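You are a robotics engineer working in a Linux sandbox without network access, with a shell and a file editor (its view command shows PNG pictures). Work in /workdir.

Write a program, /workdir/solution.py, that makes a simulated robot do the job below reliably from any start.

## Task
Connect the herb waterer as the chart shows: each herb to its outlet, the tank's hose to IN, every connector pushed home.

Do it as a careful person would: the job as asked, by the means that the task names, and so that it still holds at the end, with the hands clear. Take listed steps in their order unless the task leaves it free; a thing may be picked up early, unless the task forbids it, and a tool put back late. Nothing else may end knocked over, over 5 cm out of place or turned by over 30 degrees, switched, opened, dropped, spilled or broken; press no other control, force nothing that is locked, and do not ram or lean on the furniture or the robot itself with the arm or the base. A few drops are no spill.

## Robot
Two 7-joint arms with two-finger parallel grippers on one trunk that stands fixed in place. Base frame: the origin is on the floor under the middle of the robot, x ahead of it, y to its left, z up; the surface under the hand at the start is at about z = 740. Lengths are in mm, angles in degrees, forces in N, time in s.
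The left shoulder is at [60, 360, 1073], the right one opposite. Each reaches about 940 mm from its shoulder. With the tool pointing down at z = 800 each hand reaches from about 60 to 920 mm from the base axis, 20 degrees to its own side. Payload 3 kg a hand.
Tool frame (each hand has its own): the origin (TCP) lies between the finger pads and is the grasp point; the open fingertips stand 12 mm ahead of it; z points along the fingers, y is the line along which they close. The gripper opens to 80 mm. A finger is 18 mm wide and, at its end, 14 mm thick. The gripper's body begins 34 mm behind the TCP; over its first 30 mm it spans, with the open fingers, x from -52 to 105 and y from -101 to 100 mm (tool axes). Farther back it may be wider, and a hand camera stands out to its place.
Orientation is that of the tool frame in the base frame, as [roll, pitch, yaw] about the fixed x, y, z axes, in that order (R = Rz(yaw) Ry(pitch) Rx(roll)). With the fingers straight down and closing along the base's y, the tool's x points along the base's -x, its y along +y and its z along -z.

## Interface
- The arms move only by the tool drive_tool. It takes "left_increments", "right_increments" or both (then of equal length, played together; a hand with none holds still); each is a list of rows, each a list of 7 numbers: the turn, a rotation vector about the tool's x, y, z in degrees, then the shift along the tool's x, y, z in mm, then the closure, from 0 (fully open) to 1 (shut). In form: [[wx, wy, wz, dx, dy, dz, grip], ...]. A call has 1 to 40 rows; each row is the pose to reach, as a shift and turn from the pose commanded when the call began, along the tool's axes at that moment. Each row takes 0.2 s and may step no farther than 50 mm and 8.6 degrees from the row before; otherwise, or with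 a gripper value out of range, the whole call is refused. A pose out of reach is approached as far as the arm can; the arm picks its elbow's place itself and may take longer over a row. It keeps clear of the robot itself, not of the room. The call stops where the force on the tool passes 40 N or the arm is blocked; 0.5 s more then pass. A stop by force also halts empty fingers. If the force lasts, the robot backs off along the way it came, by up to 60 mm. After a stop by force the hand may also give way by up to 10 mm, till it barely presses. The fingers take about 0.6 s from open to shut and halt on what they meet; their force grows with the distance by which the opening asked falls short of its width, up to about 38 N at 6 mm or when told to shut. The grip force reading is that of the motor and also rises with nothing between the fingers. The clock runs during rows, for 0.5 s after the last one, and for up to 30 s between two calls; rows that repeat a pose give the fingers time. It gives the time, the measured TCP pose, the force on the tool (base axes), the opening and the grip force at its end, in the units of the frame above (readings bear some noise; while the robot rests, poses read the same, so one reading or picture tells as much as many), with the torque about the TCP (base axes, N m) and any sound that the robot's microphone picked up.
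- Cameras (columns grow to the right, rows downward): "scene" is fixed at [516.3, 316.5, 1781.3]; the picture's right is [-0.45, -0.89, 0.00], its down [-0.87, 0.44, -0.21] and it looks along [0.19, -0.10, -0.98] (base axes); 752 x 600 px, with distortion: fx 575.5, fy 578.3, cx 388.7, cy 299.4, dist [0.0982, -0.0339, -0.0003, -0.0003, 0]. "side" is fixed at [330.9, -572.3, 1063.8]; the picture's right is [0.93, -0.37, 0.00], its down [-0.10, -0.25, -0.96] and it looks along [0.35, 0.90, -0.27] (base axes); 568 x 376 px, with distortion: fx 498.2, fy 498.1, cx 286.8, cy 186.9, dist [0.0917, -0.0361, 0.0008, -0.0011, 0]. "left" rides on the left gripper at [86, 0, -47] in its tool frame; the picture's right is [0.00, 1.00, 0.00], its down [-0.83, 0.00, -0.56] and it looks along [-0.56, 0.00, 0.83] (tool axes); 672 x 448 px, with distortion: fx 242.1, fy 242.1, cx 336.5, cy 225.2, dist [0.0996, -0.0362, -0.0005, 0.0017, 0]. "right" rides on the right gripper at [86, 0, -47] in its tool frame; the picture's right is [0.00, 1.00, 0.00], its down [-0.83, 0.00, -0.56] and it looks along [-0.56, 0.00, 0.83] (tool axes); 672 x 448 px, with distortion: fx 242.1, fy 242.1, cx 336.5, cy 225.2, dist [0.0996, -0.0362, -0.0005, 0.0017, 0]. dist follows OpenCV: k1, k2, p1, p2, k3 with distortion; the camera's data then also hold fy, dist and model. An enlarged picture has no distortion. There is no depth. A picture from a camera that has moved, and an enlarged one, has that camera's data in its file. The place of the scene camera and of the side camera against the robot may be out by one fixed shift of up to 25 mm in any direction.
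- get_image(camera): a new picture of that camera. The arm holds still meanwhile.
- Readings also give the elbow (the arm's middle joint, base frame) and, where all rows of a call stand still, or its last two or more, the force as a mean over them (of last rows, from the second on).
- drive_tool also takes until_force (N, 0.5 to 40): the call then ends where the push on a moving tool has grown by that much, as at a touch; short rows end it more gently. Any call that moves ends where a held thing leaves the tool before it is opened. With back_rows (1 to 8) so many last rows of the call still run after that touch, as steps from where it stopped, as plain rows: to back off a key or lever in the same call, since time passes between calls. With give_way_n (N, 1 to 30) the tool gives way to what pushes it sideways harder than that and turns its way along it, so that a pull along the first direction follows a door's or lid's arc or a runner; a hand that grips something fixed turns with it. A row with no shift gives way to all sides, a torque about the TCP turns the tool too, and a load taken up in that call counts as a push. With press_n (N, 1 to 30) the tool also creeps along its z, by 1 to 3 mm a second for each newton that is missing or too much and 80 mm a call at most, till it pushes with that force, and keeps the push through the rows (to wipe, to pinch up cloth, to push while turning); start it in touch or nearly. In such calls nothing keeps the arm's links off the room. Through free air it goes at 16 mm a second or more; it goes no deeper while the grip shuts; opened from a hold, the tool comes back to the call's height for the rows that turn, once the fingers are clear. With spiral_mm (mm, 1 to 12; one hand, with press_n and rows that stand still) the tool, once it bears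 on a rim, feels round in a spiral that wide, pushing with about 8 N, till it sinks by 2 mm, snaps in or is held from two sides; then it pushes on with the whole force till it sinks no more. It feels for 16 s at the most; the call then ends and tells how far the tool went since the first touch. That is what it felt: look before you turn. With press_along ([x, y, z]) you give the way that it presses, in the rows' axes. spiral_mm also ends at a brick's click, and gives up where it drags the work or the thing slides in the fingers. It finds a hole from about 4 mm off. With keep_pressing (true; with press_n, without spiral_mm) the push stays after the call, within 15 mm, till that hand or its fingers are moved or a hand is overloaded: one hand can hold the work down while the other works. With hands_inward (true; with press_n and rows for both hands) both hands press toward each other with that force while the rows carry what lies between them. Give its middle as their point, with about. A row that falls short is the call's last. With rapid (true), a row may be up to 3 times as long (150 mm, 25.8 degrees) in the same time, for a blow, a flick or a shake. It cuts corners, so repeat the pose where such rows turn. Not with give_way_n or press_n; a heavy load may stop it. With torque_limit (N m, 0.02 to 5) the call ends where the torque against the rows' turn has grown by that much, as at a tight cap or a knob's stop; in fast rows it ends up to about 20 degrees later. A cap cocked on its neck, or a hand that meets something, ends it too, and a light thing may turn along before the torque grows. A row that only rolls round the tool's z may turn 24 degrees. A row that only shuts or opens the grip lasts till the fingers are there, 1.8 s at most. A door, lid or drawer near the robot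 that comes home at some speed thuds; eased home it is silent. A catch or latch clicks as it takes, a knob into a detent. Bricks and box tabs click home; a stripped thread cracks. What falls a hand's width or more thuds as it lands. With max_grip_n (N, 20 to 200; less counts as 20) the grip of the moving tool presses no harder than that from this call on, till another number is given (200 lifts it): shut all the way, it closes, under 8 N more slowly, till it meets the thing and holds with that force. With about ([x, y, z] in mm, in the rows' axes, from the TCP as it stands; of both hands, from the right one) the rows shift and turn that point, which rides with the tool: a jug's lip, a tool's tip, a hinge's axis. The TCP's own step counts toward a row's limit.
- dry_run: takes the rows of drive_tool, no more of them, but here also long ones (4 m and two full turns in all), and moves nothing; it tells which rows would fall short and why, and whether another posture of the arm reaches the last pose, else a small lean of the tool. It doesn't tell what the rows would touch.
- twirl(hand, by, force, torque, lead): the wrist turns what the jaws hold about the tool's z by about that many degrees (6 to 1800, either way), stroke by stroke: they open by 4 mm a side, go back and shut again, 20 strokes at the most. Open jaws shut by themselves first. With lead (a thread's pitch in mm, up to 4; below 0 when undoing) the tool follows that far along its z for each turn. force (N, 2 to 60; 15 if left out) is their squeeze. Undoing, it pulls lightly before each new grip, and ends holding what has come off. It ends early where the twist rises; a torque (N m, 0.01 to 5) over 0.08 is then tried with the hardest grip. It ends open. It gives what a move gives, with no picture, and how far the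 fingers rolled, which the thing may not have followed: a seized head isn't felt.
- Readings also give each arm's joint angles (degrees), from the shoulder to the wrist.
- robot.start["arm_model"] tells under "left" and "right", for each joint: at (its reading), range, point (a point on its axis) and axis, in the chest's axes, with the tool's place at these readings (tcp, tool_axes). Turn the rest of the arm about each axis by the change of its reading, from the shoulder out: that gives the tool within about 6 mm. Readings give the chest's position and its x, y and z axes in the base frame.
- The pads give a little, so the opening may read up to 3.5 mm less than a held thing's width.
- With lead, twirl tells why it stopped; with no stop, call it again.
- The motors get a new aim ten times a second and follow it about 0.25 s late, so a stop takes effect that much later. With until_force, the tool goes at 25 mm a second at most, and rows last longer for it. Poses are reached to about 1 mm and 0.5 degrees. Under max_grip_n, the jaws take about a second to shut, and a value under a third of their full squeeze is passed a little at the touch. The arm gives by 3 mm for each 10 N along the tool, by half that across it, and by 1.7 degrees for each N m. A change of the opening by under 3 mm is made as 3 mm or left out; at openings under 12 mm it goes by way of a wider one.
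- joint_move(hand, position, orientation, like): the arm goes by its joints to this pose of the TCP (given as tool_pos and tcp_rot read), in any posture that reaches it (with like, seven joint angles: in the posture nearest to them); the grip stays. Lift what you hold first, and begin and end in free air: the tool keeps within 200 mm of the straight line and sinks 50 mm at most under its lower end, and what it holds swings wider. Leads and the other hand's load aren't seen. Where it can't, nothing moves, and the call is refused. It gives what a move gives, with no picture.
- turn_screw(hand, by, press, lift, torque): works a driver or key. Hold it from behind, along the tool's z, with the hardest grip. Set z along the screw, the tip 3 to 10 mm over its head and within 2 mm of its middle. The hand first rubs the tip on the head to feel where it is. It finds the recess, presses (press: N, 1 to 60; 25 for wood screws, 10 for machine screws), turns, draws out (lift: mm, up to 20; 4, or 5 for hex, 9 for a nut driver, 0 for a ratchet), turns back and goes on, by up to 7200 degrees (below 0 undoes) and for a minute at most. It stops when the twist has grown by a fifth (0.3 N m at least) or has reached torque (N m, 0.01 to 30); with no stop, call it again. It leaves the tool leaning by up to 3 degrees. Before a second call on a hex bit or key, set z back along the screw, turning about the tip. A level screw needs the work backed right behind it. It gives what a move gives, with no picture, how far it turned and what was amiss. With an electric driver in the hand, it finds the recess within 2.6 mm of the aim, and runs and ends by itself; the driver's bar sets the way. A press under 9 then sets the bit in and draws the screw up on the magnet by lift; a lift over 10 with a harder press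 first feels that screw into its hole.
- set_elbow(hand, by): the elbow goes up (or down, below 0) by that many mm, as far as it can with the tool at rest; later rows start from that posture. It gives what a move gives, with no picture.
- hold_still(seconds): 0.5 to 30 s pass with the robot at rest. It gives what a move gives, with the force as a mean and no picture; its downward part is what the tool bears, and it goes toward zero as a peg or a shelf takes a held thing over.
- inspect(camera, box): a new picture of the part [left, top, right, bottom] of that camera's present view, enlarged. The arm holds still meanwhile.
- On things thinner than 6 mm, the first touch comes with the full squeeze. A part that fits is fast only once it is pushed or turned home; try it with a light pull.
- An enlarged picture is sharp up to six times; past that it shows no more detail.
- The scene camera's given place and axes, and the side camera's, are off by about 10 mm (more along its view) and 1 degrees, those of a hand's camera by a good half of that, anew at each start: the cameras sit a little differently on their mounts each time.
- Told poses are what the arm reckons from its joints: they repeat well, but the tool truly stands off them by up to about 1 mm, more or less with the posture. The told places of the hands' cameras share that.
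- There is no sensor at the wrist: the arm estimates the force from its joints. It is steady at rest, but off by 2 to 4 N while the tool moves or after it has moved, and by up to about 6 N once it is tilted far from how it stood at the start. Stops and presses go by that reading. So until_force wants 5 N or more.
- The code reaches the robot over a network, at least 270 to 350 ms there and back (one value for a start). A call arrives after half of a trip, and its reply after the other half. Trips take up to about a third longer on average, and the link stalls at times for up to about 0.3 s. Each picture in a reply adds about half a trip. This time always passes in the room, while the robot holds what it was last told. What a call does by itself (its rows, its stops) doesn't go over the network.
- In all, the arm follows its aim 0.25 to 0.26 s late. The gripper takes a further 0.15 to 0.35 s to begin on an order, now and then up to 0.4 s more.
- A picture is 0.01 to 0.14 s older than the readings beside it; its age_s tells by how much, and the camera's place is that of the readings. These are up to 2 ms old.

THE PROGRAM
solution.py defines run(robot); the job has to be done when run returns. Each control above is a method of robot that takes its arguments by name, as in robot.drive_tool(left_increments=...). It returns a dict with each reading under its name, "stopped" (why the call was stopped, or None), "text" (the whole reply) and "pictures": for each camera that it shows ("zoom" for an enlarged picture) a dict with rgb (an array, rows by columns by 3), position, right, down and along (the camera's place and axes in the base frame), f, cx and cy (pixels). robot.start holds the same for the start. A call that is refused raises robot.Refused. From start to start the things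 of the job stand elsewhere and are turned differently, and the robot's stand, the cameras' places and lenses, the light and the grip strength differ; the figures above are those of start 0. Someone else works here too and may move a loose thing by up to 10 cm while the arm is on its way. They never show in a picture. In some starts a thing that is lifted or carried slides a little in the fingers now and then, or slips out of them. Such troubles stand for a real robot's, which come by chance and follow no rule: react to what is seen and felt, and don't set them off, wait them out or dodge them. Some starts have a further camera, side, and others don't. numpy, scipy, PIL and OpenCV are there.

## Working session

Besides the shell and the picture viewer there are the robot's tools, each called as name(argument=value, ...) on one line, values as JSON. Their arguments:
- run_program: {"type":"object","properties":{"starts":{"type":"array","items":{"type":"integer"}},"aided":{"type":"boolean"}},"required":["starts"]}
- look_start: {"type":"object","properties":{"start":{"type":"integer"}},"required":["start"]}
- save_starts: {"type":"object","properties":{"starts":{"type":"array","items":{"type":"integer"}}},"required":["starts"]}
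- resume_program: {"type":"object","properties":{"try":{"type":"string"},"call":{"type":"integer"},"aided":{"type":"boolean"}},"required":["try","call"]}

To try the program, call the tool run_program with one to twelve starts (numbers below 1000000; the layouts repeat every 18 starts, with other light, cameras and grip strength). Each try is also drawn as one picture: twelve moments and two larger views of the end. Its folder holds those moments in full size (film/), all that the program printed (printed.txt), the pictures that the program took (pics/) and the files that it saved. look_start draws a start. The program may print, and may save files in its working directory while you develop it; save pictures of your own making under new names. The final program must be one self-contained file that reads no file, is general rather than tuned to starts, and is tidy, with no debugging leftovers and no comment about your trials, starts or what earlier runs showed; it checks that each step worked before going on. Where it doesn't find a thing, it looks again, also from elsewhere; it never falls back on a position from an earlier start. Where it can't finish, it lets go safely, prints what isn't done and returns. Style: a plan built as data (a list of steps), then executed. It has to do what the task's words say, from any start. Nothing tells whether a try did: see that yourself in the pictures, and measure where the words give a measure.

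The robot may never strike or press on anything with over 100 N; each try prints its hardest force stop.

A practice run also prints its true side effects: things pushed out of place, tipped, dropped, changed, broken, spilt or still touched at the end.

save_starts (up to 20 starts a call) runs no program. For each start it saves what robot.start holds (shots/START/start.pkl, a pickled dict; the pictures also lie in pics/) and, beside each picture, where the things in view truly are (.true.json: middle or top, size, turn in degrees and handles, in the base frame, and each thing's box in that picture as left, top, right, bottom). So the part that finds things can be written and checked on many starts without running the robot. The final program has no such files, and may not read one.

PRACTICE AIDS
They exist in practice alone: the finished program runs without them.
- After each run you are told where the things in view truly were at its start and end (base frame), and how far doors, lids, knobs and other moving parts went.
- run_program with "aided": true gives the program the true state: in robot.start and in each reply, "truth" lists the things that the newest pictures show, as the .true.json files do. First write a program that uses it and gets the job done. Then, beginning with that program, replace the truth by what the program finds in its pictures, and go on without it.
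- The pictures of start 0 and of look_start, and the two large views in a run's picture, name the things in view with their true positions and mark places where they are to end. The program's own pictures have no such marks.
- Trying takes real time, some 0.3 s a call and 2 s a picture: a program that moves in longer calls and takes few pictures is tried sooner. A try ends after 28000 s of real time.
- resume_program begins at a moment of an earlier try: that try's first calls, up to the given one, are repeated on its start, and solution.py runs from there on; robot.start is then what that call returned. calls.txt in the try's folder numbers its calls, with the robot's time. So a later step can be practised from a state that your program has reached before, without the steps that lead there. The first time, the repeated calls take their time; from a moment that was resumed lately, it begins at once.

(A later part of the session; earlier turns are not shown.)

```bash
cd /workdir && cat src/p6_skills.py
```

```text
# ------------------------------------------------------------------ skills

# The hand leans back and grips a connector's rear, which keeps its motor out of the plants.
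GRIP_TILT, GRIP_BACK = 28.0, 9.0
# Heights of the tool over the table: fingertips just over the table, or just over the tubes.
DEEP, HIGH = 15.7, 20.5
# The widest gap at which a connector counts as home.
FLUSH = 0.55
GRIP_OPENING, TUBE_OPENINGS = 22.0, (28.0, 15.0)
FINGER_WIDTH, FINGER_THICKNESS, FINGER_AHEAD = 18.0, 14.0, 12.0
FLYING_HEIGHT, CARRY_HEIGHT, CARRY_OUT = 170.0, 80.0, 135.0
PLANT_HEIGHT, TANK_HEIGHT, TANK_WIDTH = 150.0, 130.0, 105.0
# How far the tank may stand out and leave the hand room at the socket beside it.
TANK_LEEWAY = 22.0
# The pull at which a tube counts as caught; a box slides at a little more.
CAUGHT = 8.0

# The places on the hand that come nearest to things, in the tool's frame.
CAMERA_POINTS = np.array([(x, y, z) for y in np.linspace(-24, 24, 7) for x, z in ((94, -45), (111, -66))], float)
HAND_POINTS = np.array(
    [(x, y, z) for y in np.linspace(-101, 101, 21) for x, z in ((-13, -34), (13, -34), (-18, -42), (18, -42))]
    + [(-52, y, z) for y in (-40, 0, 40) for z in (-43, -81)] + list(CAMERA_POINTS)
    + [(x, y, FINGER_AHEAD) for y in np.linspace(-24, 24, 5) for x in (-9, 9)], float)


def finger_prints(pose, inner, outer):
    """Points that cover the fingertips' way, from `inner` to `outer` on both sides of the tool."""
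    return pose.to_base([(x, side * y, FINGER_AHEAD) for x in np.linspace(-0.55, 0.55, 10) * FINGER_WIDTH
                         for y in np.linspace(inner, outer, 10) for side in (-1, 1)])


def gap_to(connector, points):
    """How far points are from a connector, seen from above."""
    offsets = (points - connector.position)[:, :2]
    along, across = offsets @ heading(connector.yaw)[:2], np.abs(offsets @ heading(connector.yaw + 90)[:2])
    return min(np.hypot(np.maximum(np.maximum(first - along, along - last), 0), np.maximum(across - half, 0)).min()
               for first, last, half in ((-FRONT, FRONT, HALF_WIDTH), (TAIL, FRONT + PIN_LENGTH, 3.0)))


@dataclass
class Grip:
    """How to take a connector: by its body, `back` behind its middle, or by its tube at a given pose."""
    connector: Connector
    rise: float
    back: float = GRIP_BACK
    tilt: float = GRIP_TILT
    turn: float = 0.0
    on_tube: Pose = None
    opening: float = GRIP_OPENING
    arm: Arm = None

    def pose(self, connector=None):
        """The hand's pose, for the connector where it lies or in another place."""
        if self.on_tube:
            return self.on_tube.shifted(connector.position - self.connector.position) if connector else self.on_tube
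        connector = connector or self.connector
        return Pose(connector.point(-self.back) + (self.rise - HALF_WIDTH) * UP, connector.yaw + self.turn, self.tilt)

    def holds(self):
        least, most = (2.0, 8.0) if self.on_tube else (12.0, 16.5)
        return least < self.arm.opening < most

    def check(self):
        if not self.holds():
            raise Trouble(f"the {self.arm.name} hand's opening of {self.arm.opening:.1f} mm shows a bad grip")


@dataclass
class Held:
    """A connector between the fingers: its middle in the tool's frame, and its pitch less the hand's tilt."""
    colour: str
    position: np.ndarray
    lean: float

    @classmethod
    def of(cls, connector, pose):
        return cls(connector.colour, pose.to_tool(connector.position), connector.pitch - pose.tilt)

    def connector(self, pose):
        return Connector(self.colour, pose.to_base(self.position), pose.yaw, pose.tilt + self.lean, pose.roll)

    def pose_for(self, connector):
        """The hand's pose that puts it there, as nearly as the hand's camera and motor allow."""
        pose = Pose(np.zeros(3), connector.yaw, float(np.clip(-self.lean, GRIP_TILT - 4, GRIP_TILT + 7)))
        return pose.shifted(connector.point(FRONT + PIN_LENGTH) - self.connector(pose).point(FRONT + PIN_LENGTH))


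class Worker:
    """The robot, what it knows of the equipment, and its skills."""

    def __init__(self, robot):
        link = Link(robot)
        self.arms = [Arm(link, name) for name in SIDE]
        self.active = None
        self.row = None
        self.boxes = []
        self.tank = np.zeros((0, 2))
        self.pushed_back = set()
        self.plugged = {}
        self.tubes = []
        self.unpaired = []
        self.failed_at = []
        self.raked_at = []
        self.slid_to = []
        self.pulled_out_for = []
        self.trail = []

    # Getting about.

    def rise(self, arm):
        safe = (self.row.table if self.row else NOMINAL_TABLE) + FLYING_HEIGHT
        if arm.pose.position[2] < safe - 40:
            arm.glide(arm.pose.at_height(safe))

    def park(self, arm):
        rest = Pose(np.array([350.0, arm.side * 430.0, 1080.0]))
        if not arm.is_at(rest, 6.0):
            self.rise(arm)
            arm.swing(rest)

    def use(self, arm):
        """Clears the way for an arm by parking the other."""
        for other in self.arms:
            if other is not arm:
                self.park(other)
        self.active = arm
        return arm

    def fly(self, arm, pose, flipped=False):
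        """Takes an empty hand to a pose, high over everything on the way."""
        self.rise(self.use(arm))
        arm.swing(pose.at_height(max(pose.position[2], self.row.table + FLYING_HEIGHT)), flipped)
        if not arm.is_at(pose, 6.0):
            arm.move(pose)

    def hand_is_clear(self, pose, margin=5.0):
        """Whether the hand keeps off the boxes, the tank, and the plugged connectors with their raised tubes."""
        out, along, height = (self.row.measure(pose.to_base(HAND_POINTS)) - [margin, 0.0, margin]).T
        tank_out, tank_left = self.tank.max(axis=0, initial=-np.inf)
        hits = (out < tank_out) & (height < TANK_HEIGHT) & (along < tank_left + 5 + margin)
        out, alongs = out - self.row.front_at(along), self.row.measure(self.row.sockets)[:, 1]
        hits |= (out < 0) & (height < PLANT_HEIGHT) & (along < alongs[0] + 55 + margin)
        low = (out < 70) & (height < np.interp(out, [40, 70], [SOCKET_HEIGHT + HALF_WIDTH, 25.0]))
        for socket in self.plugged:
            hits |= low & (np.abs(along - alongs[socket]) < 8 + margin)
        return not hits.any()

    # Finding things.

    def find_sockets(self):
        """Finds the row of sockets and calibrates both hand cameras on it."""
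        left = self.use(self.arms[0])
        line = []
        for x, y, z in ((400, 130, 1050), (330, 60, 1080), (450, 200, 1020), (330, 200, 1050)):
            pose = Pose(np.array([x, y, z], float), 0.0, 10.0)
            left.swing(pose)
            views = [left.look_at(np.array([x + 250, y + aside, NOMINAL_TABLE + 40]), 2) for aside in (-300, 0, 300)]
            line = socket_chain([point for view in views for point in spot_sockets(view, NOMINAL_TABLE)])
            if len(line) == SOCKET_COUNT:
                break
        else:
            raise Trouble(f"{len(line)} sockets are in sight, not {SOCKET_COUNT}")
        row, views = Row(line), {arm.name: [] for arm in self.arms}
        for shift in (0, 45, -45):
            for arm, middle, far in zip(self.arms, (60, -190), (230, -110)):
                self.use(arm)
                for out, along, height, yaw, tilt, roll in (
                        (130, 0, 170, 0, -20, 0), (140, 0, 150, 0, 0, 0), (130, -120 * arm.side, 130, 35 * arm.side, 10, 0),
                        (130, 0, 140, 0, 10, 25), (130, 0, 140, 0, 10, -25), (100, 0, 100, 0, 20, 0),
                        (130, 120 * arm.side, 130, -35 * arm.side, 10, 0), (130, 0.8 * far, 130, 0, 20, 0),
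                        (130, 1.25 * far, 130, 0, 20, 0)):
                    along += middle + shift
                    arm.swing(Pose(row.point(out + max(row.front_at(along), 0), along, height), row.yaw + yaw, tilt, roll))
                    views[arm.name].append(arm.look())
            fit = adjust_bundle(row, views)
            if fit:
                self.row, mounts = fit
                for arm in self.arms:
                    arm.mount = mounts[arm.name]
                return
        raise Trouble("the views of the sockets do not agree")

    def read_chart(self):
        """The sockets that the chart joins; they also tell which sockets share a box."""
        row, arm = self.row, self.arms[0]
        for out, along, height in ((150, 0, 340), (180, 40, 290), (130, -30, 370)):
            self.fly(arm, Pose(row.point(out, along, height), row.yaw, 42.0))
            chart = arm.look_at(row.point(-180, 0, 170), 2)
            labels = []
            for middle in row.sockets + 25 * UP:
                if not any(view.shows([middle + 55 * row.left, middle - 55 * row.left], 15.0).all() for view in labels):
                    labels.append(arm.look_at(middle - 65 * row.left, 2.5))
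            try:
                pairs, inlet = read_chart(chart, labels, row)
            except Trouble:
                continue
            is_pot = np.isin(np.arange(SOCKET_COUNT), [pot for pot, _ in pairs])
            self.boxes = [box.tolist() for box in np.split(np.arange(SOCKET_COUNT), np.flatnonzero(np.diff(is_pot)) + 1)]
            return pairs, inlet
        raise Trouble("the chart could not be read")

    def overlook(self):
        """Views of the whole table from above; they also tell where the boxes stand now."""
        row, arm = self.row, self.active
        pose = Pose(row.point(175, -10, 430), row.yaw, -8.0)
        arm = arm if arm.posture_for(pose) else self.arms[arm is self.arms[0]]
        self.fly(arm, pose)
        views = [arm.look()] + [arm.look_at(row.point(135, along, 0), 2.6) for along in (-400, -135, 135, 400)]
        self.follow_boxes(views)
        return views

    def survey(self, open_sockets):
        """Maps the table and pairs the ends of the tubes that are meant for these sockets."""
        survey = Survey(self.overlook(), self.row, self.plugged.values())
        ends = [*(self.plugged[socket] for socket in open_sockets if socket in self.plugged),
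                *(each for each in survey.connectors if each.colour == "green")][:len(open_sockets) + 2]
        self.tank = survey.tank
        self.tubes = find_tubes(survey, ends, len(open_sockets), self.tubes) if open_sockets else []
        self.unpaired = [end for end in ends if not self.tube_of(end)]
        return survey

    def follow_boxes(self, views):
        """Notices where a box has been moved."""
        discs = np.array([disc for view in views for disc in spot_sockets(view, self.row.table)]).reshape(-1, 3)
        for box in self.boxes:
            others = np.delete(self.row.sockets, box, axis=0)
            own = discs[np.linalg.norm(discs[:, None] - others, axis=2).min(axis=1) > 12]
            places = match_box(self.row.sockets[box], [box.index(each) for each in self.free_sockets(box)], own)
            if np.linalg.norm(places - self.row.sockets[box], axis=1).max() > 5.0:
                note("moved", box, (places - self.row.sockets[box]).T[:2].ravel())
                self.place_box(box, places)
                self.row = Row(self.row.sockets)
                self.pushed_back -= set(box)

    def place_box(self, box, places):
        self.row.sockets[box] = places
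        for socket, connector in self.plugged.items():
            vars(connector).update(vars(self.home_of(socket, connector.colour)))

    def free_sockets(self, box):
        return [socket for socket in box if socket not in self.plugged]

    def box_of(self, socket):
        return next(box for box in self.boxes if socket in box)

    def home_of(self, socket, colour):
        """A connector as it sits in a socket."""
        box = self.box_of(socket)
        yaw = Row(self.row.sockets[box]).yaw if len(box) > 1 else self.row.yaw
        return Connector(colour, self.row.sockets[socket] - FRONT * heading(yaw), yaw)

    # Choosing how.

    def arms_for(self, pose):
        """The arms that reach a pose, the one that is more at ease there first."""
        return sorted((arm for arm in self.arms if arm.posture_for(pose)), key=lambda arm: arm.strain(pose))

    def has_room(self, grip, survey):
        """Whether the hand can come down and shut there without meeting anything else."""
        pose, half = grip.pose(), TUBE_RADIUS if grip.on_tube else HALF_WIDTH
        outer = grip.opening / 2 + FINGER_THICKNESS
        prints, camera = finger_prints(pose, half + 2.5, outer), pose.to_base(CAMERA_POINTS)
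        others = [other for other in survey.connectors if other is not grip.connector or grip.on_tube]
        low = np.vstack([prints, camera[camera[:, 2] < self.row.table + 2 * HALF_WIDTH + 0.5]])
        if any(gap_to(other, low) < 0.5 for other in others) or not self.hand_is_clear(pose):
            return False
        if not grip.on_tube and survey.cords_at(finger_prints(pose, 0.0, 4.0) * [1, 1, 0] + (self.row.table + 14) * UP) > 10:
            return False
        return survey.cords_at(prints) <= 3 or (grip.rise == HIGH and not survey.is_crossed(grip.connector))

    def workable(self, grips, survey):
        """Those of the grips that there is room for, once for each arm that reaches them."""
        for grip in grips:
            place, apart = grip.pose().position, 25.0 if grip.on_tube else 6.0
            if all(np.linalg.norm(place - failed) > apart for failed in self.failed_at) and self.has_room(grip, survey):
                yield from (replace(grip, arm=arm) for arm in self.arms_for(grip.pose()))

    def direct_grip(self, connector, socket, survey):
        """The best grip by a hand that can take the connector straight to the socket, or None."""
        home = self.home_of(socket, connector.colour)
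        grips = self.workable([Grip(connector, DEEP), Grip(connector, HIGH, GRIP_BACK - 1.5)], survey)
        return next((grip for grip in grips if grip.arm.posture_for(grip.pose(home).shifted(5 * home.axis))), None)

    def tube_grips(self, connector, path):
        """The grips along these points of a connector's tube."""
        for before, point, after, turn in ((*points, turn) for points in zip(path, path[2:], path[4:]) for turn in (0, 180)):
            pose = Pose(point, bearing(before - after) + turn, 12.0).at_height(self.row.table + 14.4)
            for opening in TUBE_OPENINGS:
                yield Grip(connector, DEEP, on_tube=pose.shifted(-1.0 * heading(pose.yaw)), opening=opening)

    def any_grips(self, connector, survey):
        """The grips by which a connector can at least be moved: on its body, then on its tube."""
        grips = [Grip(connector, rise, back if turn == 0 else -back, 20.0, turn)
                 for back in (3.0, -4.0, 9.0, -11.0) for rise in (DEEP, HIGH) for turn in (0.0, 180.0)]
        return self.workable([*grips, *self.tube_grips(connector, self.path_of(connector, survey)[2:90])], survey)

    def tube_of(self, connector):
< truncated lines 300-483 >
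...+ 24 * UP), pose.shifted(-15 * home.axis), speed=60.0)
            if np.linalg.norm(arm.force) > 12.0:
                arm.glide(pose.shifted(-40 * home.axis + 40 * UP), speed=60.0)
                raise Trouble("something is in the hand's way before the socket")
            arm.settle(pose.shifted(-12 * home.axis))
            snapped = self.push(arm, pose, home.axis, 30.0)
            if not snapped:
                held = self.check_hold(grip, held)
            miss = held.connector(arm.pose).point(FRONT + PIN_LENGTH) - home.point(FRONT + PIN_LENGTH)
            note("miss", snapped, miss)
            if snapped or (abs(miss[2]) < 3.0 and miss @ home.axis > 1.0 - PIN_LENGTH) or not self.draw_back(arm, home):
                self.plugged[socket] = home
                self.release(arm, home)
                return home
        raise Trouble("the pin does not go into the socket")

    @staticmethod
    def draw_back(arm, home):
        """Draws a connector back from its socket with a light pull, and tells whether it came."""
        arm.glide(arm.pose.shifted(-2 * home.axis))
        stopped = arm.glide(arm.pose.shifted(-18 * home.axis), speed=15.0, until_force=6.0)
        note("drawn back", arm, stopped)
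        return not stopped

    @staticmethod
    def release(arm, home):
        arm.set_opening(GRIP_OPENING)
        arm.glide(arm.pose.shifted(25 * UP - 4 * home.axis), speed=50.0)

    def gap_at(self, arm, home):
        """Looks, if need be again from elsewhere, how far a plugged connector stands off its socket,
        and where that socket is now."""
        for back, height, tilt in ((45, 95, 10.0), (30, 125, 5.0)):
            pose = Pose(home.point(-back) + height * UP, home.yaw, tilt)
            if np.linalg.norm(arm.pose.position - pose.position) < 150:
                arm.glide(arm.pose.at_height(max(arm.pose.position[2], home.position[2] + 60)), pose, speed=150.0)
            if not arm.is_at(pose, 6.0):
                self.park(arm)
                self.fly(arm, pose)
            found = gap_at_socket(arm.look_at(home.point(FRONT), 4), home)
            note("gap", found and found[0], found and found[1] - home.point(FRONT))
            if found:
                return found
        return None, None

    def seat(self, socket):
        """Makes sure that a plugged connector is home. One that is not hangs down a little, so it is
        gripped as it hangs, levelled and pushed again; if its pin is out, it is only taken away."""
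        home, box = self.plugged[socket], self.box_of(socket)
        grip = Grip(home, DEEP - 1.0)
        grip.arm = arm = self.use(next((arm for arm in (self.active, *self.arms)
                                        if arm.posture_for(grip.pose().shifted(5 * home.axis))), self.active))
        arm.asked_opening = GRIP_OPENING
        for more_droop, force in ((0.0, 33.0), (1.0, 36.0), (-1.5, 38.0), (2.0, 38.0), (None, None)):
            gap, place = self.gap_at(arm, home)
            if gap is None:
                break
            given_way = np.linalg.norm(place - home.point(FRONT))
            if given_way > 5.0:
                self.place_box(box, self.row.sockets[box] + place - self.row.sockets[socket])
            elif given_way > 2.0:
                home.position = place - FRONT * home.axis
            if gap < FLUSH:
                return
            if force is None:
                raise Trouble(f"the connector stays {gap:.1f} mm short of home")
            if given_way > 8.0 and gap < PIN_LENGTH:
                self.line_up()
                self.use(arm).asked_opening = GRIP_OPENING
                continue
            droop = more_droop + (np.clip(4.3 * gap, 3.0, 6.0) if gap < 3.0 else 3.0)
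            hanging = replace(home, position=home.point(FRONT - gap + 0.5) - FRONT * heading(home.yaw, droop), pitch=droop)
            start = replace(grip.pose(hanging), tilt=GRIP_TILT + droop)
            arm.move(start.shifted(30 * UP), speed=100.0)
            arm.glide(start, speed=30.0, until_force=12.0)
            arm.set_opening(0.0)
            note("regrip", arm)
            if gap > PIN_LENGTH + 1.5:
                break
            if grip.holds():
                arm.glide(grip.pose().shifted((0.5 - gap) * home.axis))
                self.push(arm, grip.pose(), home.axis, force)
            self.release(arm, home)
        del self.plugged[socket]
        raise Trouble("the connector has not stayed in its socket")

    def let_go(self, arm):
        """Puts down whatever a hand may hold and raises it."""
        if 2.0 < arm.opening < 17.0 and arm.asked_opening == 0.0:
            out, along, height = self.row.measure(arm.pose.position)
            if height > 30:
                arm.glide(replace(arm.pose, position=self.row.point(max(out, CARRY_OUT - 20), along, height)), speed=80.0)
                arm.glide(arm.pose.at_height(self.row.table + HIGH + 1.0), speed=60.0, until_force=12.0)
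        arm.set_opening(max(GRIP_OPENING, arm.opening + 4.0))
        arm.glide(arm.pose.at_height(max(arm.pose.position[2], self.row.table + 120)), speed=80.0)

    def rake(self, connector, arm, start):
        """Draws a connector that lies too near the boxes for the hand out toward the robot."""
        row = self.row
        stroke = np.clip(135 - row.measure(connector.position)[0], 25, 80) + 6
        self.raked_at.append((connector.position, start.position))
        arm.asked_opening = 0.0
        self.fly(arm, start.shifted(45 * UP))
        if arm.glide(start, speed=30.0, until_force=10.0) and arm.pose.position[2] > start.position[2] + 8.0:
            raise Trouble("the fingers came down on something")
        if arm.glide(arm.pose.shifted(-stroke * row.inward), speed=50.0, until_force=8.0):
            note("rake stopped", arm)
            arm.glide(arm.pose.toward(start.at_height(arm.pose.position[2]), 0.4), speed=50.0)
        arm.move(arm.pose.shifted(3 * row.inward + 50 * UP), speed=80.0)

    def slide(self, arm, start, way):
        """Slides a connector over the table under the shut fingertips."""
        self.slid_to.append(start.position + way)
        arm.asked_opening = 0.0
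        self.fly(arm, start.shifted(30 * UP))
        arm.settle(start.shifted(8 * UP))
        arm.glide(start.shifted(-5 * UP), speed=15.0, until_force=7.0)
        arm.shift(np.r_[0, 0, 0, np.linspace(0, 1, 8)][:, None] * way, press_n=7.0)
        note("slid", arm)
        arm.move(arm.pose.shifted(40 * UP), speed=80.0)

    def relay(self, grip, new):
        """Lays a connector in a new place."""
        arm = grip.arm
        self.take(grip)
        pose = replace(grip.pose(new), yaw=arm.pose.yaw + wrap(new.yaw - grip.connector.yaw))
        lift = (10.0 if grip.on_tube else 25.0) * UP
        self.tow(grip, arm.pose.shifted(lift), pose.shifted(lift))
        arm.glide(pose.shifted(2.0 * UP), speed=30.0, until_force=12.0)
        self.let_go(arm)

    def move_aside(self, connector, grips, survey, socket=None, least=20.0):
        """Lays a connector in a free place, if one of the grips allows that, and tells whether it did."""
        for grip in islice(grips, 6):
            new = self.free_place(grip, survey, socket, least)
            if new:
                note("relay", socket, grip.arm.name, grip.rise, grip.back, grip.turn, bool(grip.on_tube), self.row.measure(grip.pose().position), self.row.measure(new.position), new.yaw)
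                self.relay(grip, new)
                vars(connector).update(vars(new))
                return True
        return False

    def pull_out(self, connector, socket, survey):
        """Pulls a connector out by its tube if the plugged hose lies over it, or would be hooked by it on
        its way to the socket; tells whether it did."""
        inlets = [place for place, each in self.plugged.items() if each.colour == "blue"]
        if not inlets or self.pulled_out_for.count(socket) >= 2:
            return False
        path = self.path_of(connector, survey)
        body = [connector.point(along) + HALF_WIDTH * UP for along in np.linspace(FRONT, TAIL, 10)]
        points = np.vstack([body, path[:50 if socket < inlets[0] else 0]])
        under = np.flatnonzero(sample(survey.blue.astype(np.float32), survey.pixels(points)) > 0.5)
        if not len(under):
            return False
        self.pulled_out_for.append(socket)
        beyond = path[max(under[-1] - len(body), 0) + 4:][:40]
        least = np.linalg.norm(points[under[-1]] - connector.point(FRONT + PIN_LENGTH)) + 40
        note("pull out", under, least)
        return self.move_aside(connector, self.workable(self.tube_grips(connector, beyond), survey), survey, socket, least)

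    def make_ready(self, connector, socket, survey):
        """Moves a connector that cannot be plugged in as it lies, or else the neighbour that hems it in."""
        beside_boxes = not self.hand_is_clear(Grip(connector, HIGH).pose(), 7.0) and abs(connector.axis @ self.row.left) > 0.6
        if beside_boxes and self.row.measure(connector.position)[0] < 160:
            start = self.rake_start(connector, survey)
            if start:
                note("rake", self.row.measure(start[1].position), start[0].name)
                self.rake(connector, *start)
                return
        body = np.array([connector.point(along) for along in (TAIL, 0.0, FRONT)])
        near = sorted((each for each in survey.connectors if gap_to(each, body) < 30), key=lambda each: gap_to(each, body))
        if any(self.move_aside(each, self.any_grips(each, survey), survey, socket if each is connector else None) for each in near):
            return
        self.failed_at, self.raked_at = [], []
        slide = self.best_slide(near, survey)
        if not slide:
            raise Trouble("there is no room to take the connector")
        note("slide", slide[0].name, self.row.measure(slide[1].position), slide[2])
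        self.slide(*slide)

    # Chores: each tells whether it found something to do.

    def push_box_back(self):
        """Pushes a box that stands out of line against the batten behind, so that it won't give way to a plug:
        at its middle, or at its outer end if it is too heavy for that."""
        row = self.row
        outs = row.measure(row.sockets)[:, 0]
        for box in self.boxes:
            free, middle = self.free_sockets(box), row.sockets[box].mean(axis=0)
            if outs[box].max() < 4.0 or not free:
                continue
            for socket in min(free, key=lambda each: np.linalg.norm(row.sockets[each] - middle)), max(free, key=outs.item):
                if socket not in self.pushed_back and (outs[socket] > 8.0 or self.pushed_back.isdisjoint(box)):
                    self.pushed_back.add(socket)
                    touch = Pose(row.sockets[socket] - 14 * row.inward + 4 * UP, row.yaw, 33.0)
                    arm = next(iter(self.arms_for(touch.shifted(40 * row.inward))), self.arms[0])
                    arm.asked_opening = 0.0
                    self.fly(arm, replace(touch, tilt=20.0).shifted(-25 * row.inward + 40 * UP))
                    arm.glide(touch.shifted(-10 * row.inward), speed=80.0)
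                    note("push back", box, socket, outs[box], arm)
                    for _ in range(3):
                        self.push(arm, touch.shifted(outs[socket] * row.inward), row.inward, 33.0)
                        if (arm.pose.position - touch.position) @ row.inward > outs[socket] - 5.0:
                            break
                    arm.glide(replace(arm.pose, tilt=25.0).shifted(-20 * row.inward + 10 * UP), speed=60.0)
                    return True
        return False

    def line_up(self):
        for _ in range(4):
            self.overlook()
            if not self.push_box_back():
                break

    def push_tank_back(self, survey):
        """Pushes the tank back, once and not far, if it leaves the hand no room at the socket beside it."""
        row, arm = self.row, self.arms[1]
        outs, alongs = survey.tank.T
        left = alongs.max(initial=-np.inf)
        excess = outs[alongs > left - 40].max(initial=0.0) - TANK_LEEWAY
        if excess <= 0 or "tank" in self.pushed_back or len(row.sockets) - 1 in self.plugged:
            return False
        self.pushed_back.add("tank")
        touch = Pose(row.point(outs[alongs > left - 70].max() + 15, left - TANK_WIDTH / 2, 45), row.yaw, 39.0)
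        arm.asked_opening = 0.0
        self.fly(arm, touch.shifted(-40 * row.inward + 50 * UP), flipped=touch.position[0] < 600)
        arm.glide(touch.shifted(-12 * row.inward), speed=60.0)
        arm.glide(touch.shifted(min(excess + 6, 42) * row.inward), speed=20.0, until_force=25.0)
        note("tank", excess, arm)
        arm.glide(arm.pose.shifted(-40 * row.inward + 20 * UP), speed=60.0)
        return True

    def haul_in(self, survey):
        """Draws in a tube whose connector hangs over the table's edge, by swinging it round its other end."""
        row, path = self.row, hanging_tube(survey, self.unpaired)
        for grip in self.workable(self.tube_grips(None, path[:-16]), survey) if path is not None else ():
            start, pivot = grip.arm.posture_for(grip.pose()).at_height(row.table + 35), path[-10]
            for turn in sorted(range(-100, 101, 10), key=abs):
                arc = [replace(start, yaw=start.yaw + angle, position=pivot + Rotation.from_euler(
                    "z", angle, degrees=True).apply(start.position - pivot)) for angle in np.linspace(0, turn, 5)]
                out, along, _ = row.measure(arc[-1].position)
                ends_as = grip.arm.posture_for(arc[-1])
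                if out < CARRY_OUT and abs(along) < 430 and ends_as and abs(ends_as.yaw - arc[-1].yaw) < 1 and self.hand_is_clear(arc[-1]):
                    note("haul", grip.arm.name, row.measure([pivot, start.position, arc[-1].position]).ravel(), start.yaw, turn)
                    self.take(grip)
                    grip.arm.glide(*arc, speed=70.0)
                    note("hauled", grip.arm)
                    self.let_go(grip.arm)
                    return True
        return False

    def clear_edge(self, survey, chosen):
        """Draws in a loose tube whose middle is over the table's edge, or an end that the tube with the
        chosen connector could sweep off."""
        for tube in self.loose_tubes(survey):
            reach = (self.row.measure(tube.points)[:, 0].max() if len(tube.path)
                     else reach_of(self.row, *(end.point(TAIL) for end in tube.ends)))
            overhangs = reach > survey.edge - 3
            for end in sorted(tube.ends, key=lambda end: abs(self.row.measure(end.position)[1])):
                if overhangs or (chosen not in tube.ends and self.row.measure(end.position)[0] > survey.edge - 25):
                    if self.move_aside(end, (grip for grip in self.any_grips(end, survey) if not grip.on_tube), survey):
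                        return True
        return False
```

```bash
cd /workdir && cat src/p7_plan.py src/dev_tail.py; sh ev.sh 040_start219 200 | sed -n 1,200p | tail -60
```

```text
# -------------------------------------------------------------------- plan

# In each round a step gets so many moves, and so many that fail; the job gets so many failures in all.
ROUNDS, MOVES, FAILURES, ALL_FAILURES = 3, 16, 4, 14
# A tube's second end that is less sure than this to be the right one is moved and traced anew, so many times.
SURE, DOUBTS = 12.0, 3


@dataclass(eq=False)
class Step:
    """One connection: the sockets that the ends of one tube, or the hose's one end, go into."""
    name: str
    colour: str
    sockets: tuple
    moves: int = 0
    failures: int = 0
    doubts: int = 0

    @property
    def is_given_up(self):
        return self.moves >= MOVES or self.failures >= FAILURES

    def give_new_chance(self):
        self.moves, self.failures = min(self.moves, MOVES - 5), min(self.failures, FAILURES - 2)

    def other_socket(self, socket):
        return self.sockets[-1 - self.sockets.index(socket)]

    def is_plugged(self, worker):
        return all(socket in worker.plugged for socket in self.sockets)

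    def boots(self, worker):
        return [worker.home_of(socket, self.colour).point(TAIL) for socket in self.sockets]


def make_plan(pairs, inlet):
    """A step for each line of the chart, with its sockets from left to right."""
    pots = sorted(pot for pot, _ in pairs)
    outlets = sorted(outlet for _, outlet in pairs)
    return [*(Step(f"pot {pots.index(pot) + 1} to outlet {outlets.index(outlet) + 1} (from the left)",
                   "green", tuple(sorted((pot, outlet)))) for pot, outlet in pairs),
            Step("the tank's hose to IN", "blue", (inlet,))]


class Outlook:
    """Weighs the orders of the steps, and the tubes to use for them, by where their loops will lie:
    a loop should neither bury a connector that is still loose nor sweep a tube off the table.
    Places are given as (out, along)."""

    def __init__(self, worker, survey, plan):
        self.worker, self.survey, self.row, self.plan = worker, survey, worker.row, plan
        self.loops = {step: self.loop_of(step) for step in plan}
        self.hindrance, self.beginning = cache(self.hindrance), cache(self.beginning)
        self.sweeps, self.best = cache(self.sweeps), cache(self.best)

    def flat(self, points):
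        return self.row.measure(points)[..., :2]

    def loop_of(self, step):
        ends, length = step.boots(self.worker), TUBE_LENGTH
        if step.colour == "blue":
            ends, length = [*ends, self.row.point(30, self.flat(self.row.sockets[-1])[1] - 130, 0)], HOSE_LENGTH
        (out, along), (_, other_along) = self.flat(ends)
        angles = np.linspace(0, np.pi, 80)
        return np.column_stack([out + (reach_of(self.row, *ends, length) - out) * np.sin(angles),
                                along + (other_along - along) * (1 - np.cos(angles)) / 2])

    def beginning(self, step, tube):
        """The drawback of the better end to begin with, that end and its socket."""
        if step.colour == "blue":
            return 0.0, tube.ends[0], step.sockets[0]
        choices = []
        ends = sorted(tube.ends, key=lambda end: -end.position @ self.row.left)
        for end, socket, boot in zip(ends, step.sockets, step.boots(self.worker)):
            lying = tube.other_end(end).point(TAIL)
            overhang = max(reach_of(self.row, boot, lying, TUBE_LENGTH - 40) - self.survey.edge + 15, 0)
            upset = abs(np.linalg.norm(lying - boot) - (TUBE_LENGTH - 50))
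            choices.append((3 * overhang + 0.1 * upset, end, socket))
        return min(choices, key=lambda choice: choice[0])

    def hindrance(self, step, tube, earlier):
        """How much an earlier step's loop would cover the tube's ends where they are to be taken, and
        how much it would hook the tube when its last end is carried back along it."""
        loop, (_, first, socket) = self.loops[earlier], self.beginning(step, tube)
        anchor, goal = self.flat(self.row.sockets[[socket, step.other_socket(socket)]])[:, 1]
        places = self.flat([first.position, tube.other_end(first).position])
        places[1, 1] = np.clip(places[1, 1], anchor - TUBE_LENGTH + 75, anchor + TUBE_LENGTH - 75)
        raked = np.maximum(places, [CARRY_OUT, -np.inf])
        gaps = np.linalg.norm(np.stack([places, raked])[:, :, None] - loop, axis=3).min(axis=(0, 2))
        out, along = self.flat(tube.points).T
        depth = np.interp(along, loop[::-1, 1], loop[::-1, 0], -np.inf, -np.inf) - out
        passed = depth[(along - places[1, 1]) * (along - goal) < 0]
        hooked = np.clip((passed.max() + 15) / 80, 0, 1) if np.any(passed < 15) else 0.0
        if "blue" in (step.colour, earlier.colour):
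            return 1.5 * np.clip((45 - gaps) / 25, 0, 1), 120 * hooked
        return np.clip((45 - gaps) / 25, 0, 1), 12 * hooked + 25 * (max(depth.max(), 0) / 150) ** 2

    def sweeps(self, step, tube, other):
        """The drawback of this tube's loop pushing another tube toward the table's edge."""
        loop, own = self.loops[step], self.flat(tube.points)
        out, along = self.flat(other.points).T
        outside = out > np.interp(along, *own[np.argsort(own[:, 1])].T[::-1]) - 10
        if "blue" in (step.colour, other.ends[0].colour) or not np.any(
                outside & (along < loop[0, 1] + 100) & (along > loop[-1, 1] - 100)):
            return 0.0
        return 200.0 if loop[:, 0].max() > self.survey.edge - 40 else 3.0

    def best(self, steps, tubes):
        """The least drawback of making these steps with these tubes, and the steps in that order with their tubes."""
        earlier = [step for step in self.plan if step not in steps and (step.is_plugged(self.worker) or not step.is_given_up)]
        choices = []
        for step, tube in product(steps, tubes):
            if step.colour == tube.ends[0].colour:
                hindrances = [self.hindrance(step, tube, each) for each in earlier]
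                covered = sum((cover for cover, _ in hindrances), np.zeros(2))
                later, order = self.best(tuple(each for each in steps if each is not step),
                                         tuple(each for each in tubes if each is not tube))
                drawback = (self.beginning(step, tube)[0] + 15 * np.sum(covered + covered ** 2)
                            + sum(hook for _, hook in hindrances)
                            + sum(self.sweeps(step, tube, other) for other in tubes if other is not tube)
                            + 0.5 * len(tubes) * max(15 - tube.sureness, 0))
                choices.append((drawback + later, [(step, tube), *order]))
        return min(choices, key=lambda choice: choice[0], default=(0.0, []))


def pending(worker, plan):
    """The steps that are still to be worked on, any that is begun first."""
    steps = [step for step in plan if not step.is_plugged(worker) and not step.is_given_up]
    return sorted(steps, key=lambda step: not set(step.sockets) & set(worker.plugged))


def next_move(worker, survey, plan):
    """The step to go on with, its connector and its socket."""
    steps = pending(worker, plan)
    for socket in set(steps[0].sockets) & set(worker.plugged):
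        done = worker.plugged[socket]
        tube = worker.tube_of(done)
        if not tube or tube.other_end(done) not in survey.connectors:
            raise Trouble("the tube's other end is not in sight")
        return steps[0], tube.other_end(done), steps[0].other_socket(socket)
    hoses = [Tube((end, end), NO_PATH, first_stretch(survey, end)) for end in survey.connectors if end.colour == "blue"]
    outlook = Outlook(worker, survey, plan)
    drawback, order = outlook.best(tuple(steps), (*worker.loose_tubes(survey), *hoses))
    if not order:
        raise Trouble("no loose tube is in sight")
    note("ORDER", round(drawback), [(step.sockets, round(worker.row.measure(tube.points)[:, 0].mean())) for step, tube in order])
    return order[0][0], *outlook.beginning(*order[0])[1:]


def look_round(worker, plan):
    """Surveys the table; gives None instead if something had to be put right first."""
    survey = worker.survey([socket for step in plan if step.colour == "green" and not step.is_plugged(worker)
                            for socket in step.sockets])
    return None if worker.push_tank_back(survey) or worker.push_box_back() or worker.haul_in(survey) else survey


def advance(worker, survey, step, connector, socket):
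    """Plugs a connector in and sees that it is home, or else makes that possible and safe."""
    if connector.colour == "green" and (worker.clear_edge(survey, connector) or worker.pull_out(connector, socket, survey)):
        return
    grip, tube = worker.direct_grip(connector, socket, survey), worker.tube_of(connector)
    if grip and tube and tube.sureness < SURE and step.other_socket(socket) in worker.plugged and step.doubts < DOUBTS:
        step.doubts += 1
        if worker.move_aside(connector, worker.any_grips(connector, survey), survey, socket, least=70.0):
            return
    if grip is None:
        worker.make_ready(connector, socket, survey)
        return
    home = worker.plug(grip, socket)
    if tube:
        tube.ends = tuple(home if end is connector else end for end in tube.ends)
    worker.seat(socket)


def recover(worker, step, trouble):
    print(f"{step.name}: {trouble}")
    step.failures += 1
    with suppress(Trouble):
        worker.let_go(worker.active)


def connect(worker, plan):
    """Works on the steps until they are plugged or given up."""
    while pending(worker, plan) and sum(step.failures for step in plan) < ALL_FAILURES:
        step = pending(worker, plan)[0]
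        try:
            survey = look_round(worker, plan)
            if survey:
                step, connector, socket = next_move(worker, survey, plan)
                note("MOVE", step.name[:17], socket, worker.row.measure(connector.position), round(connector.yaw), worker.tube_of(connector) and round(worker.tube_of(connector).sureness), [round(t.sureness) for t in worker.tubes], len(survey.connectors), survey.edge)
                advance(worker, survey, step, connector, socket)
        except Trouble as trouble:
            recover(worker, step, trouble)
        step.moves += 1
        if step.is_plugged(worker):
            ends = {worker.plugged[socket] for socket in step.sockets}
            worker.tubes = [tube for tube in worker.tubes if not ends & set(tube.ends)]
            for other in plan:
                other.give_new_chance()


def is_home(worker, step):
    """Checks a step's connectors, and pushes one again that has come loose."""
    try:
        for socket in step.sockets:
            if socket in worker.plugged:
                worker.seat(socket)
    except Trouble as trouble:
        recover(worker, step, trouble)
        return False
    return step.is_plugged(worker)


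def execute(worker, plan):
    """Makes the connections and then checks every one; gives the steps that are not done."""
    for _ in range(ROUNDS):
        connect(worker, plan)
        left_over = [step for step in plan if not is_home(worker, step)]
        if not left_over or sum(step.failures for step in plan) >= ALL_FAILURES:
            break
        plan = [replace(step, moves=0, failures=0) for step in plan]
    return left_over


def run(robot):
    worker = Worker(robot)
    try:
        worker.find_sockets()
        pairs, inlet = worker.read_chart()
        left_over = execute(worker, make_plan(pairs, inlet))
        print("Not done: " + "; ".join(step.name for step in left_over) if left_over else "All connectors are home.")
    except Trouble as trouble:
        print(f"Not done: {trouble}")
    for arm in worker.arms:
        with suppress(Trouble):
            worker.park(arm)

# ---- development only
import pickle, time, traceback, sys
np.set_printoptions(precision=1, suppress=True, linewidth=220)
LOG, NOTES, EVENTS, W = [], {}, [], [None]
_corrected = Arm.corrected
def _logged(self, picture):
    view = _corrected(self, picture)
    f = sys._getframe(2)
    while f.f_code.co_name.startswith('<'): f = f.f_back
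    w = W[0]
    LOG.append(dict(hand=self.name, tag=f.f_code.co_name, view={k: v for k, v in vars(view).items() if k != 'rgb'},
                    pose=vars(self.pose), opening=self.opening, clock=self.link.readings.get('clock'), truth=self.link.readings.get('truth'),
                    calls=CALLS[0], sockets=None if w.row is None else w.row.sockets.copy(), plugged={k: c.colour for k, c in w.plugged.items()}))
    return view
Arm.corrected = _logged
CALLS = [0]
LIMIT = 2200
_call = Link.call
def _counted(self, control, **a):
    CALLS[0] += 1
    if W[0].arms[0].link.readings['clock'] > LIMIT: raise SystemError('time limit')
    r = _call(self, control, **a)
    if control not in ('inspect', 'get_image'):
        h = 'right' if 'right_increments' in a or a.get('hand') == 'right' else 'left'
        extra = [l for l in r['text'].split('\n') if not l.startswith(('left_', 'right_', 'chest', 'clock', 'truth'))]
        f = sys._getframe(1); names = []
        while f and len(names) < 5: names.append(f.f_code.co_name); f = f.f_back
        TRACE.append(f"{CALLS[0]} t{r.get('clock')} {'<'.join(names)} {h} {r.get(h+'_tool_pos')} {r.get(h+'_tcp_rot')} F{r.get(h+'_force')} o{r.get(h+'_opening')} J{r.get(h+'_joint angles')} E{r.get(h+'_elbow')} {r.get('stopped')} {' '.join(extra)[:400]}")
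    return r
TRACE = []
Link.call = _counted
def _fmt(x):
    if isinstance(x, Arm):
        return f"{x.name} {W[0].row.measure(x.pose.position)} {x.pose.angles} F{x.force} o{x.opening}"
    if isinstance(x, dict): return ' '.join(_fmt(v) for v in x.values())
    if isinstance(x, float): return f"{x:.2f}"
    return str(x)
def note(*a):
    line = f"[{CALLS[0]} p{len(LOG)} t{W[0].arms[0].link.readings['clock']:.0f}] " + ' '.join(_fmt(x) for x in a)
    EVENTS.append(line)
_print = print
def print(*a):
    note('PRINT', *a); _print(*a)
_init = Worker.__init__
RESUME = None
def _winit(self, robot):
    W[0] = self
    if not RESUME:
        _init(self, robot)
        NOTES['first'] = {a.name: (vars(a.first_pose), vars(a.first_view)) for a in self.arms}
        return
    old = pickle.load(open(f'/workdir/runs/{RESUME[0]}/log.pkl', 'rb')); n = old['notes']
    s0 = pickle.load(open('/workdir/shots/0/start.pkl', 'rb'))
    robot.start['pictures'] = s0['pictures']
    _init(self, robot)
    for a in self.arms:
        a.mount = n['mounts'][a.name]
        if 'first' in n: a.first_pose, a.first_view = Pose(**n['first'][a.name][0]), View(**n['first'][a.name][1])
        else: a.first_pose = Pose(np.zeros(3))
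        if a.opening < 17: a.asked_opening = 0.0
    NOTES['first'] = {a.name: (vars(a.first_pose), vars(a.first_view)) for a in self.arms}
    self.row, self.boxes = Row(n['sockets'].copy()), [[0, 1, 2], [3, 4, 5, 6, 7, 8], [9, 10]]
    last = [e for e in old['log'] if e['calls'] <= RESUME[1]][-1]
    self.active = self.arms[last['hand'] == 'right']
    if 'sockets' in last: self.row.sockets[:] = last['sockets']
    self.plugged = {k: self.home_of(k, c) for k, c in last['plugged'].items()}
    self.find_sockets = lambda: None
    self.read_chart = lambda: ([(0, 5), (1, 7), (2, 3), (9, 6), (10, 4)], 8)
    CALLS[0] = RESUME[1]
Worker.__init__ = _winit
_run = run
EXPERIMENT = None
def run(robot):
    try:
        (EXPERIMENT or _run)(robot)
    except Exception:
        print(traceback.format_exc())
    finally:
        w = W[0]
        if w.row is not None: NOTES.update(sockets=next((e['sockets'] for e in LOG if e['sockets'] is not None), w.row.sockets), mounts={a.name: a.mount for a in w.arms})
        pickle.dump(dict(log=LOG, notes=NOTES), open('log.pkl', 'wb'))
        open('trace.txt', 'w').write('\n'.join(TRACE) + '\n')
        open('events.txt', 'w').write('\n'.join(EVENTS) + '\n')
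[331 p128 t638] MOVE pot 2 to outlet 5 7 [ 163.  -156.7    7.6] 293 34 [34, 34, 72, 35] 7 280.00
[331 p128 t638] relay None left 15.70 3.00 0.00 False [105.4 -17.9  15.7] [145.  -20.    7.5] 33.68
[336 p129 t655] PRINT pot 2 to outlet 5 (from the left): the left hand was stopped: stopped in row 3 (left hand): the force on the tool passed its limit at 40 N (the readings are from after the stop);
[345 p134 t662] MOVE pot 2 to outlet 5 7 [ 162.1 -157.1    7.6] 294 43 [43, 38, 82, 38] 7 278.00
[345 p134 t662] relay None left 20.50 3.00 0.00 False [100.1 -15.7  20.4] [135.  -20.    7.5] 34.76
[349 p135 t675] PRINT pot 2 to outlet 5 (from the left): the left hand was stopped: stopped in row 3 (left hand): the force on the tool passed its limit at 40 N (the readings are from after the stop);
[358 p140 t682] MOVE pot 2 to outlet 5 7 [ 162.3 -156.7    7.6] 294 42 [42, 42, 87, 44] 7 279.00
[373 p143 t719] tow right [  60.9 -111.9   82.3] [ 0.4 28.7 -0.4] F[-1.7 -1.5 -0.8] o13.9 stopped in row 2 (right hand): the force on the tool changed
[374 p143 t721] tow right [  61.2 -108.5   82.8] [-0.  28.6 -0.4] F[-1.  -1.8 -0.2] o13.9 stopped in row 2 (right hand): the force on the tool changed
[374 p143 t721] caught right [  61.2 -108.5   82.8] [-0.  28.6 -0.4] F[-1.  -1.8 -0.2] o13.9
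[375 p143 t725] PRINT pot 2 to outlet 5 (from the left): the tube is caught
[384 p148 t734] MOVE pot 2 to outlet 5 7 [ 161.4 -159.6    7.6] 295 51 [51, 49, 90, 49] 7 280.00
[384 p148 t734] relay None left 15.70 3.00 0.00 False [100.8 -15.3  15.6] [135.  -20.    7.5] 35.34
[389 p149 t751] PRINT pot 2 to outlet 5 (from the left): the left hand was stopped: stopped in row 3 (left hand): the force on the tool passed its limit at 40 N (the readings are from after the stop);
[398 p154 t758] ORDER 246 [((6, 9), 233), ((2, 3), 244)]
[398 p154 t758] MOVE pot 4 to outlet 4 9 [ 194.6 -236.4    7.6] 289 53 [57, 53, 90, 53] 7 279.00
[398 p154 t758] relay None left 15.70 9.00 0.00 False [106.3 -18.5  15.7] [135.  -20.    7.5] 30
[402 p155 t771] PRINT pot 4 to outlet 4 (from the left): the left hand was stopped: stopped in row 3 (left hand): the force on the tool passed its limit at 40 N (the readings are from after the stop);
[411 p160 t778] ORDER 246 [((6, 9), 233), ((2, 3), 244)]
[411 p160 t778] MOVE pot 4 to outlet 4 9 [ 194.3 -235.7    7.6] 289 59 [65, 59, 90, 59] 7 279.00
[411 p160 t778] relay None right 20.50 9.00 0.00 False [ 85.8 -53.9  20.6] [155.   -0.    7.5] 32.65
[417 p162 t795] PRINT pot 4 to outlet 4 (from the left): the connector is not as it was seen
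[426 p167 t804] ORDER 246 [((6, 9), 234), ((2, 3), 245)]
[426 p167 t804] MOVE pot 4 to outlet 4 9 [ 194.7 -236.2    7.5] 289 64 [72, 64, 90, 64] 7 279.00
[426 p167 t804] relay 9 right 15.70 9.00 0.00 True [ 210.6 -193.1   14.4] [ 215.  -230.     7.5] 288.86
[444 p172 t839] ORDER 245 [((6, 9), 241), ((2, 3), 251)]
[444 p172 t839] MOVE pot 4 to outlet 4 9 [ 216.8 -230.9    7.5] 286 78 [77, 77, 78, 90] 7 279.00
[444 p172 t839] relay None left 15.70 3.00 0.00 False [101.3 -15.1  15.6] [135.  -20.    7.5] 34.40
[449 p173 t856] PRINT pot 4 to outlet 4 (from the left): the left hand was stopped: stopped in row 3 (left hand): the force on the tool passed its limit at 40 N (the readings are from after the stop);
[458 p178 t863] ORDER 245 [((6, 9), 241), ((2, 3), 250)]
[458 p178 t863] MOVE pot 4 to outlet 4 9 [ 216.3 -231.5    7.5] 286 86 [80, 80, 86, 90] 7 279.00
[458 p178 t863] relay None left 20.50 9.00 0.00 False [104.9 -19.3  20.2] [135.  -20.    7.5] 35.01
[462 p179 t875] PRINT pot 4 to outlet 4 (from the left): the left hand was stopped: stopped in row 3 (left hand): the force on the tool passed its limit at 40 N (the readings are from after the stop);
[471 p184 t882] ORDER 201 [((2, 3), 251)]
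[471 p184 t882] MOVE pot 3 to outlet 1 2 [242.8 270.1   7.6] 81 90 [82, 88, 82, 90] 7 279.00
[471 p184 t882] relay None right 20.50 9.00 0.00 False [ 86.5 -54.1  20.6] [155.   -0.    7.5] 32.52
[477 p186 t899] PRINT pot 3 to outlet 1 (from the left): the connector is not as it was seen
[486 p191 t908] ORDER 201 [((2, 3), 251)]
[486 p191 t908] MOVE pot 3 to outlet 1 2 [243.2 270.    7.6] 82 90 [81, 81, 83, 90] 7 279.00
[486 p191 t908] relay None left 15.70 9.00 0.00 False [109.6 -21.   15.7] [145.  -20.    7.5] 32.79
[492 p193 t925] PRINT pot 3 to outlet 1 (from the left): the connector is not as it was seen
[501 p198 t933] ORDER 201 [((2, 3), 251)]
[501 p198 t933] MOVE pot 3 to outlet 1 2 [242.7 270.    7.6] 81 90 [80, 87, 90, 80] 7 279.00
[514 p201 t971] tow left [ 62.3 121.9  82.4] [-0.4 27.2 -0. ] F[-1.8 -0.9  1.2] o13.9 stopped in row 6 (left hand): the force on the tool changed 
[516 p202 t972] box [ 0.8  0.  -0.1] 0.19
[519 p203 t978] PRINT pot 3 to outlet 1 (from the left): something is in the hand's way before the socket
[530 p208 t994] ORDER 208 [((2, 3), 240)]
[530 p208 t994] MOVE pot 3 to outlet 1 2 [131.5 233.6   7.5] 50 66 [76, 71, 66, 66] 7 279.00
[530 p208 t994] relay None right 15.70 3.00 0.00 False [ 246.7 -306.8   15.6] [ 215.  -360.     7.5] 269.84
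[552 p215 t1036] ORDER 205 [((2, 3), 218)]
[552 p215 t1036] MOVE pot 3 to outlet 1 2 [148.7 217.4   7.6] 64 80 [77, 78, 77, 80] 7 280.00
[552 p215 t1036] relay None left 15.70 3.00 0.00 False [101.  -18.6  15.7] [135.  -20.    7.5] 35.31
[557 p216 t1052] PRINT pot 3 to outlet 1 (from the left): the left hand was stopped: stopped in row 3 (left hand): the force on the tool passed its limit at 40 N (the readings are from after the stop)
[568 p218 t1073] gap None None
[570 p219 t1075] gap None None
[570 p219 t1075] PRINT pot 1 to outlet 3 (from the left): the connector has not stayed in its socket
[580 p221 t1094] gap None None
[582 p222 t1096] gap 8.91 [16.5 -3.4  0. ]
[583 p222 t1098] PRINT pot 5 to outlet 2 (from the left): the left hand was stopped: stopped in row 6 (left hand): the force on the tool passed its limit at 40 N (the readings are from after the stop)
[590 p223 t1111] PRINT Not done: pot 1 to outlet 3 (from the left); pot 2 to outlet 5 (from the left); pot 3 to outlet 1 (from the left); pot 4 to outlet 4 (from the left); pot 5 to outlet 2 (from the
```

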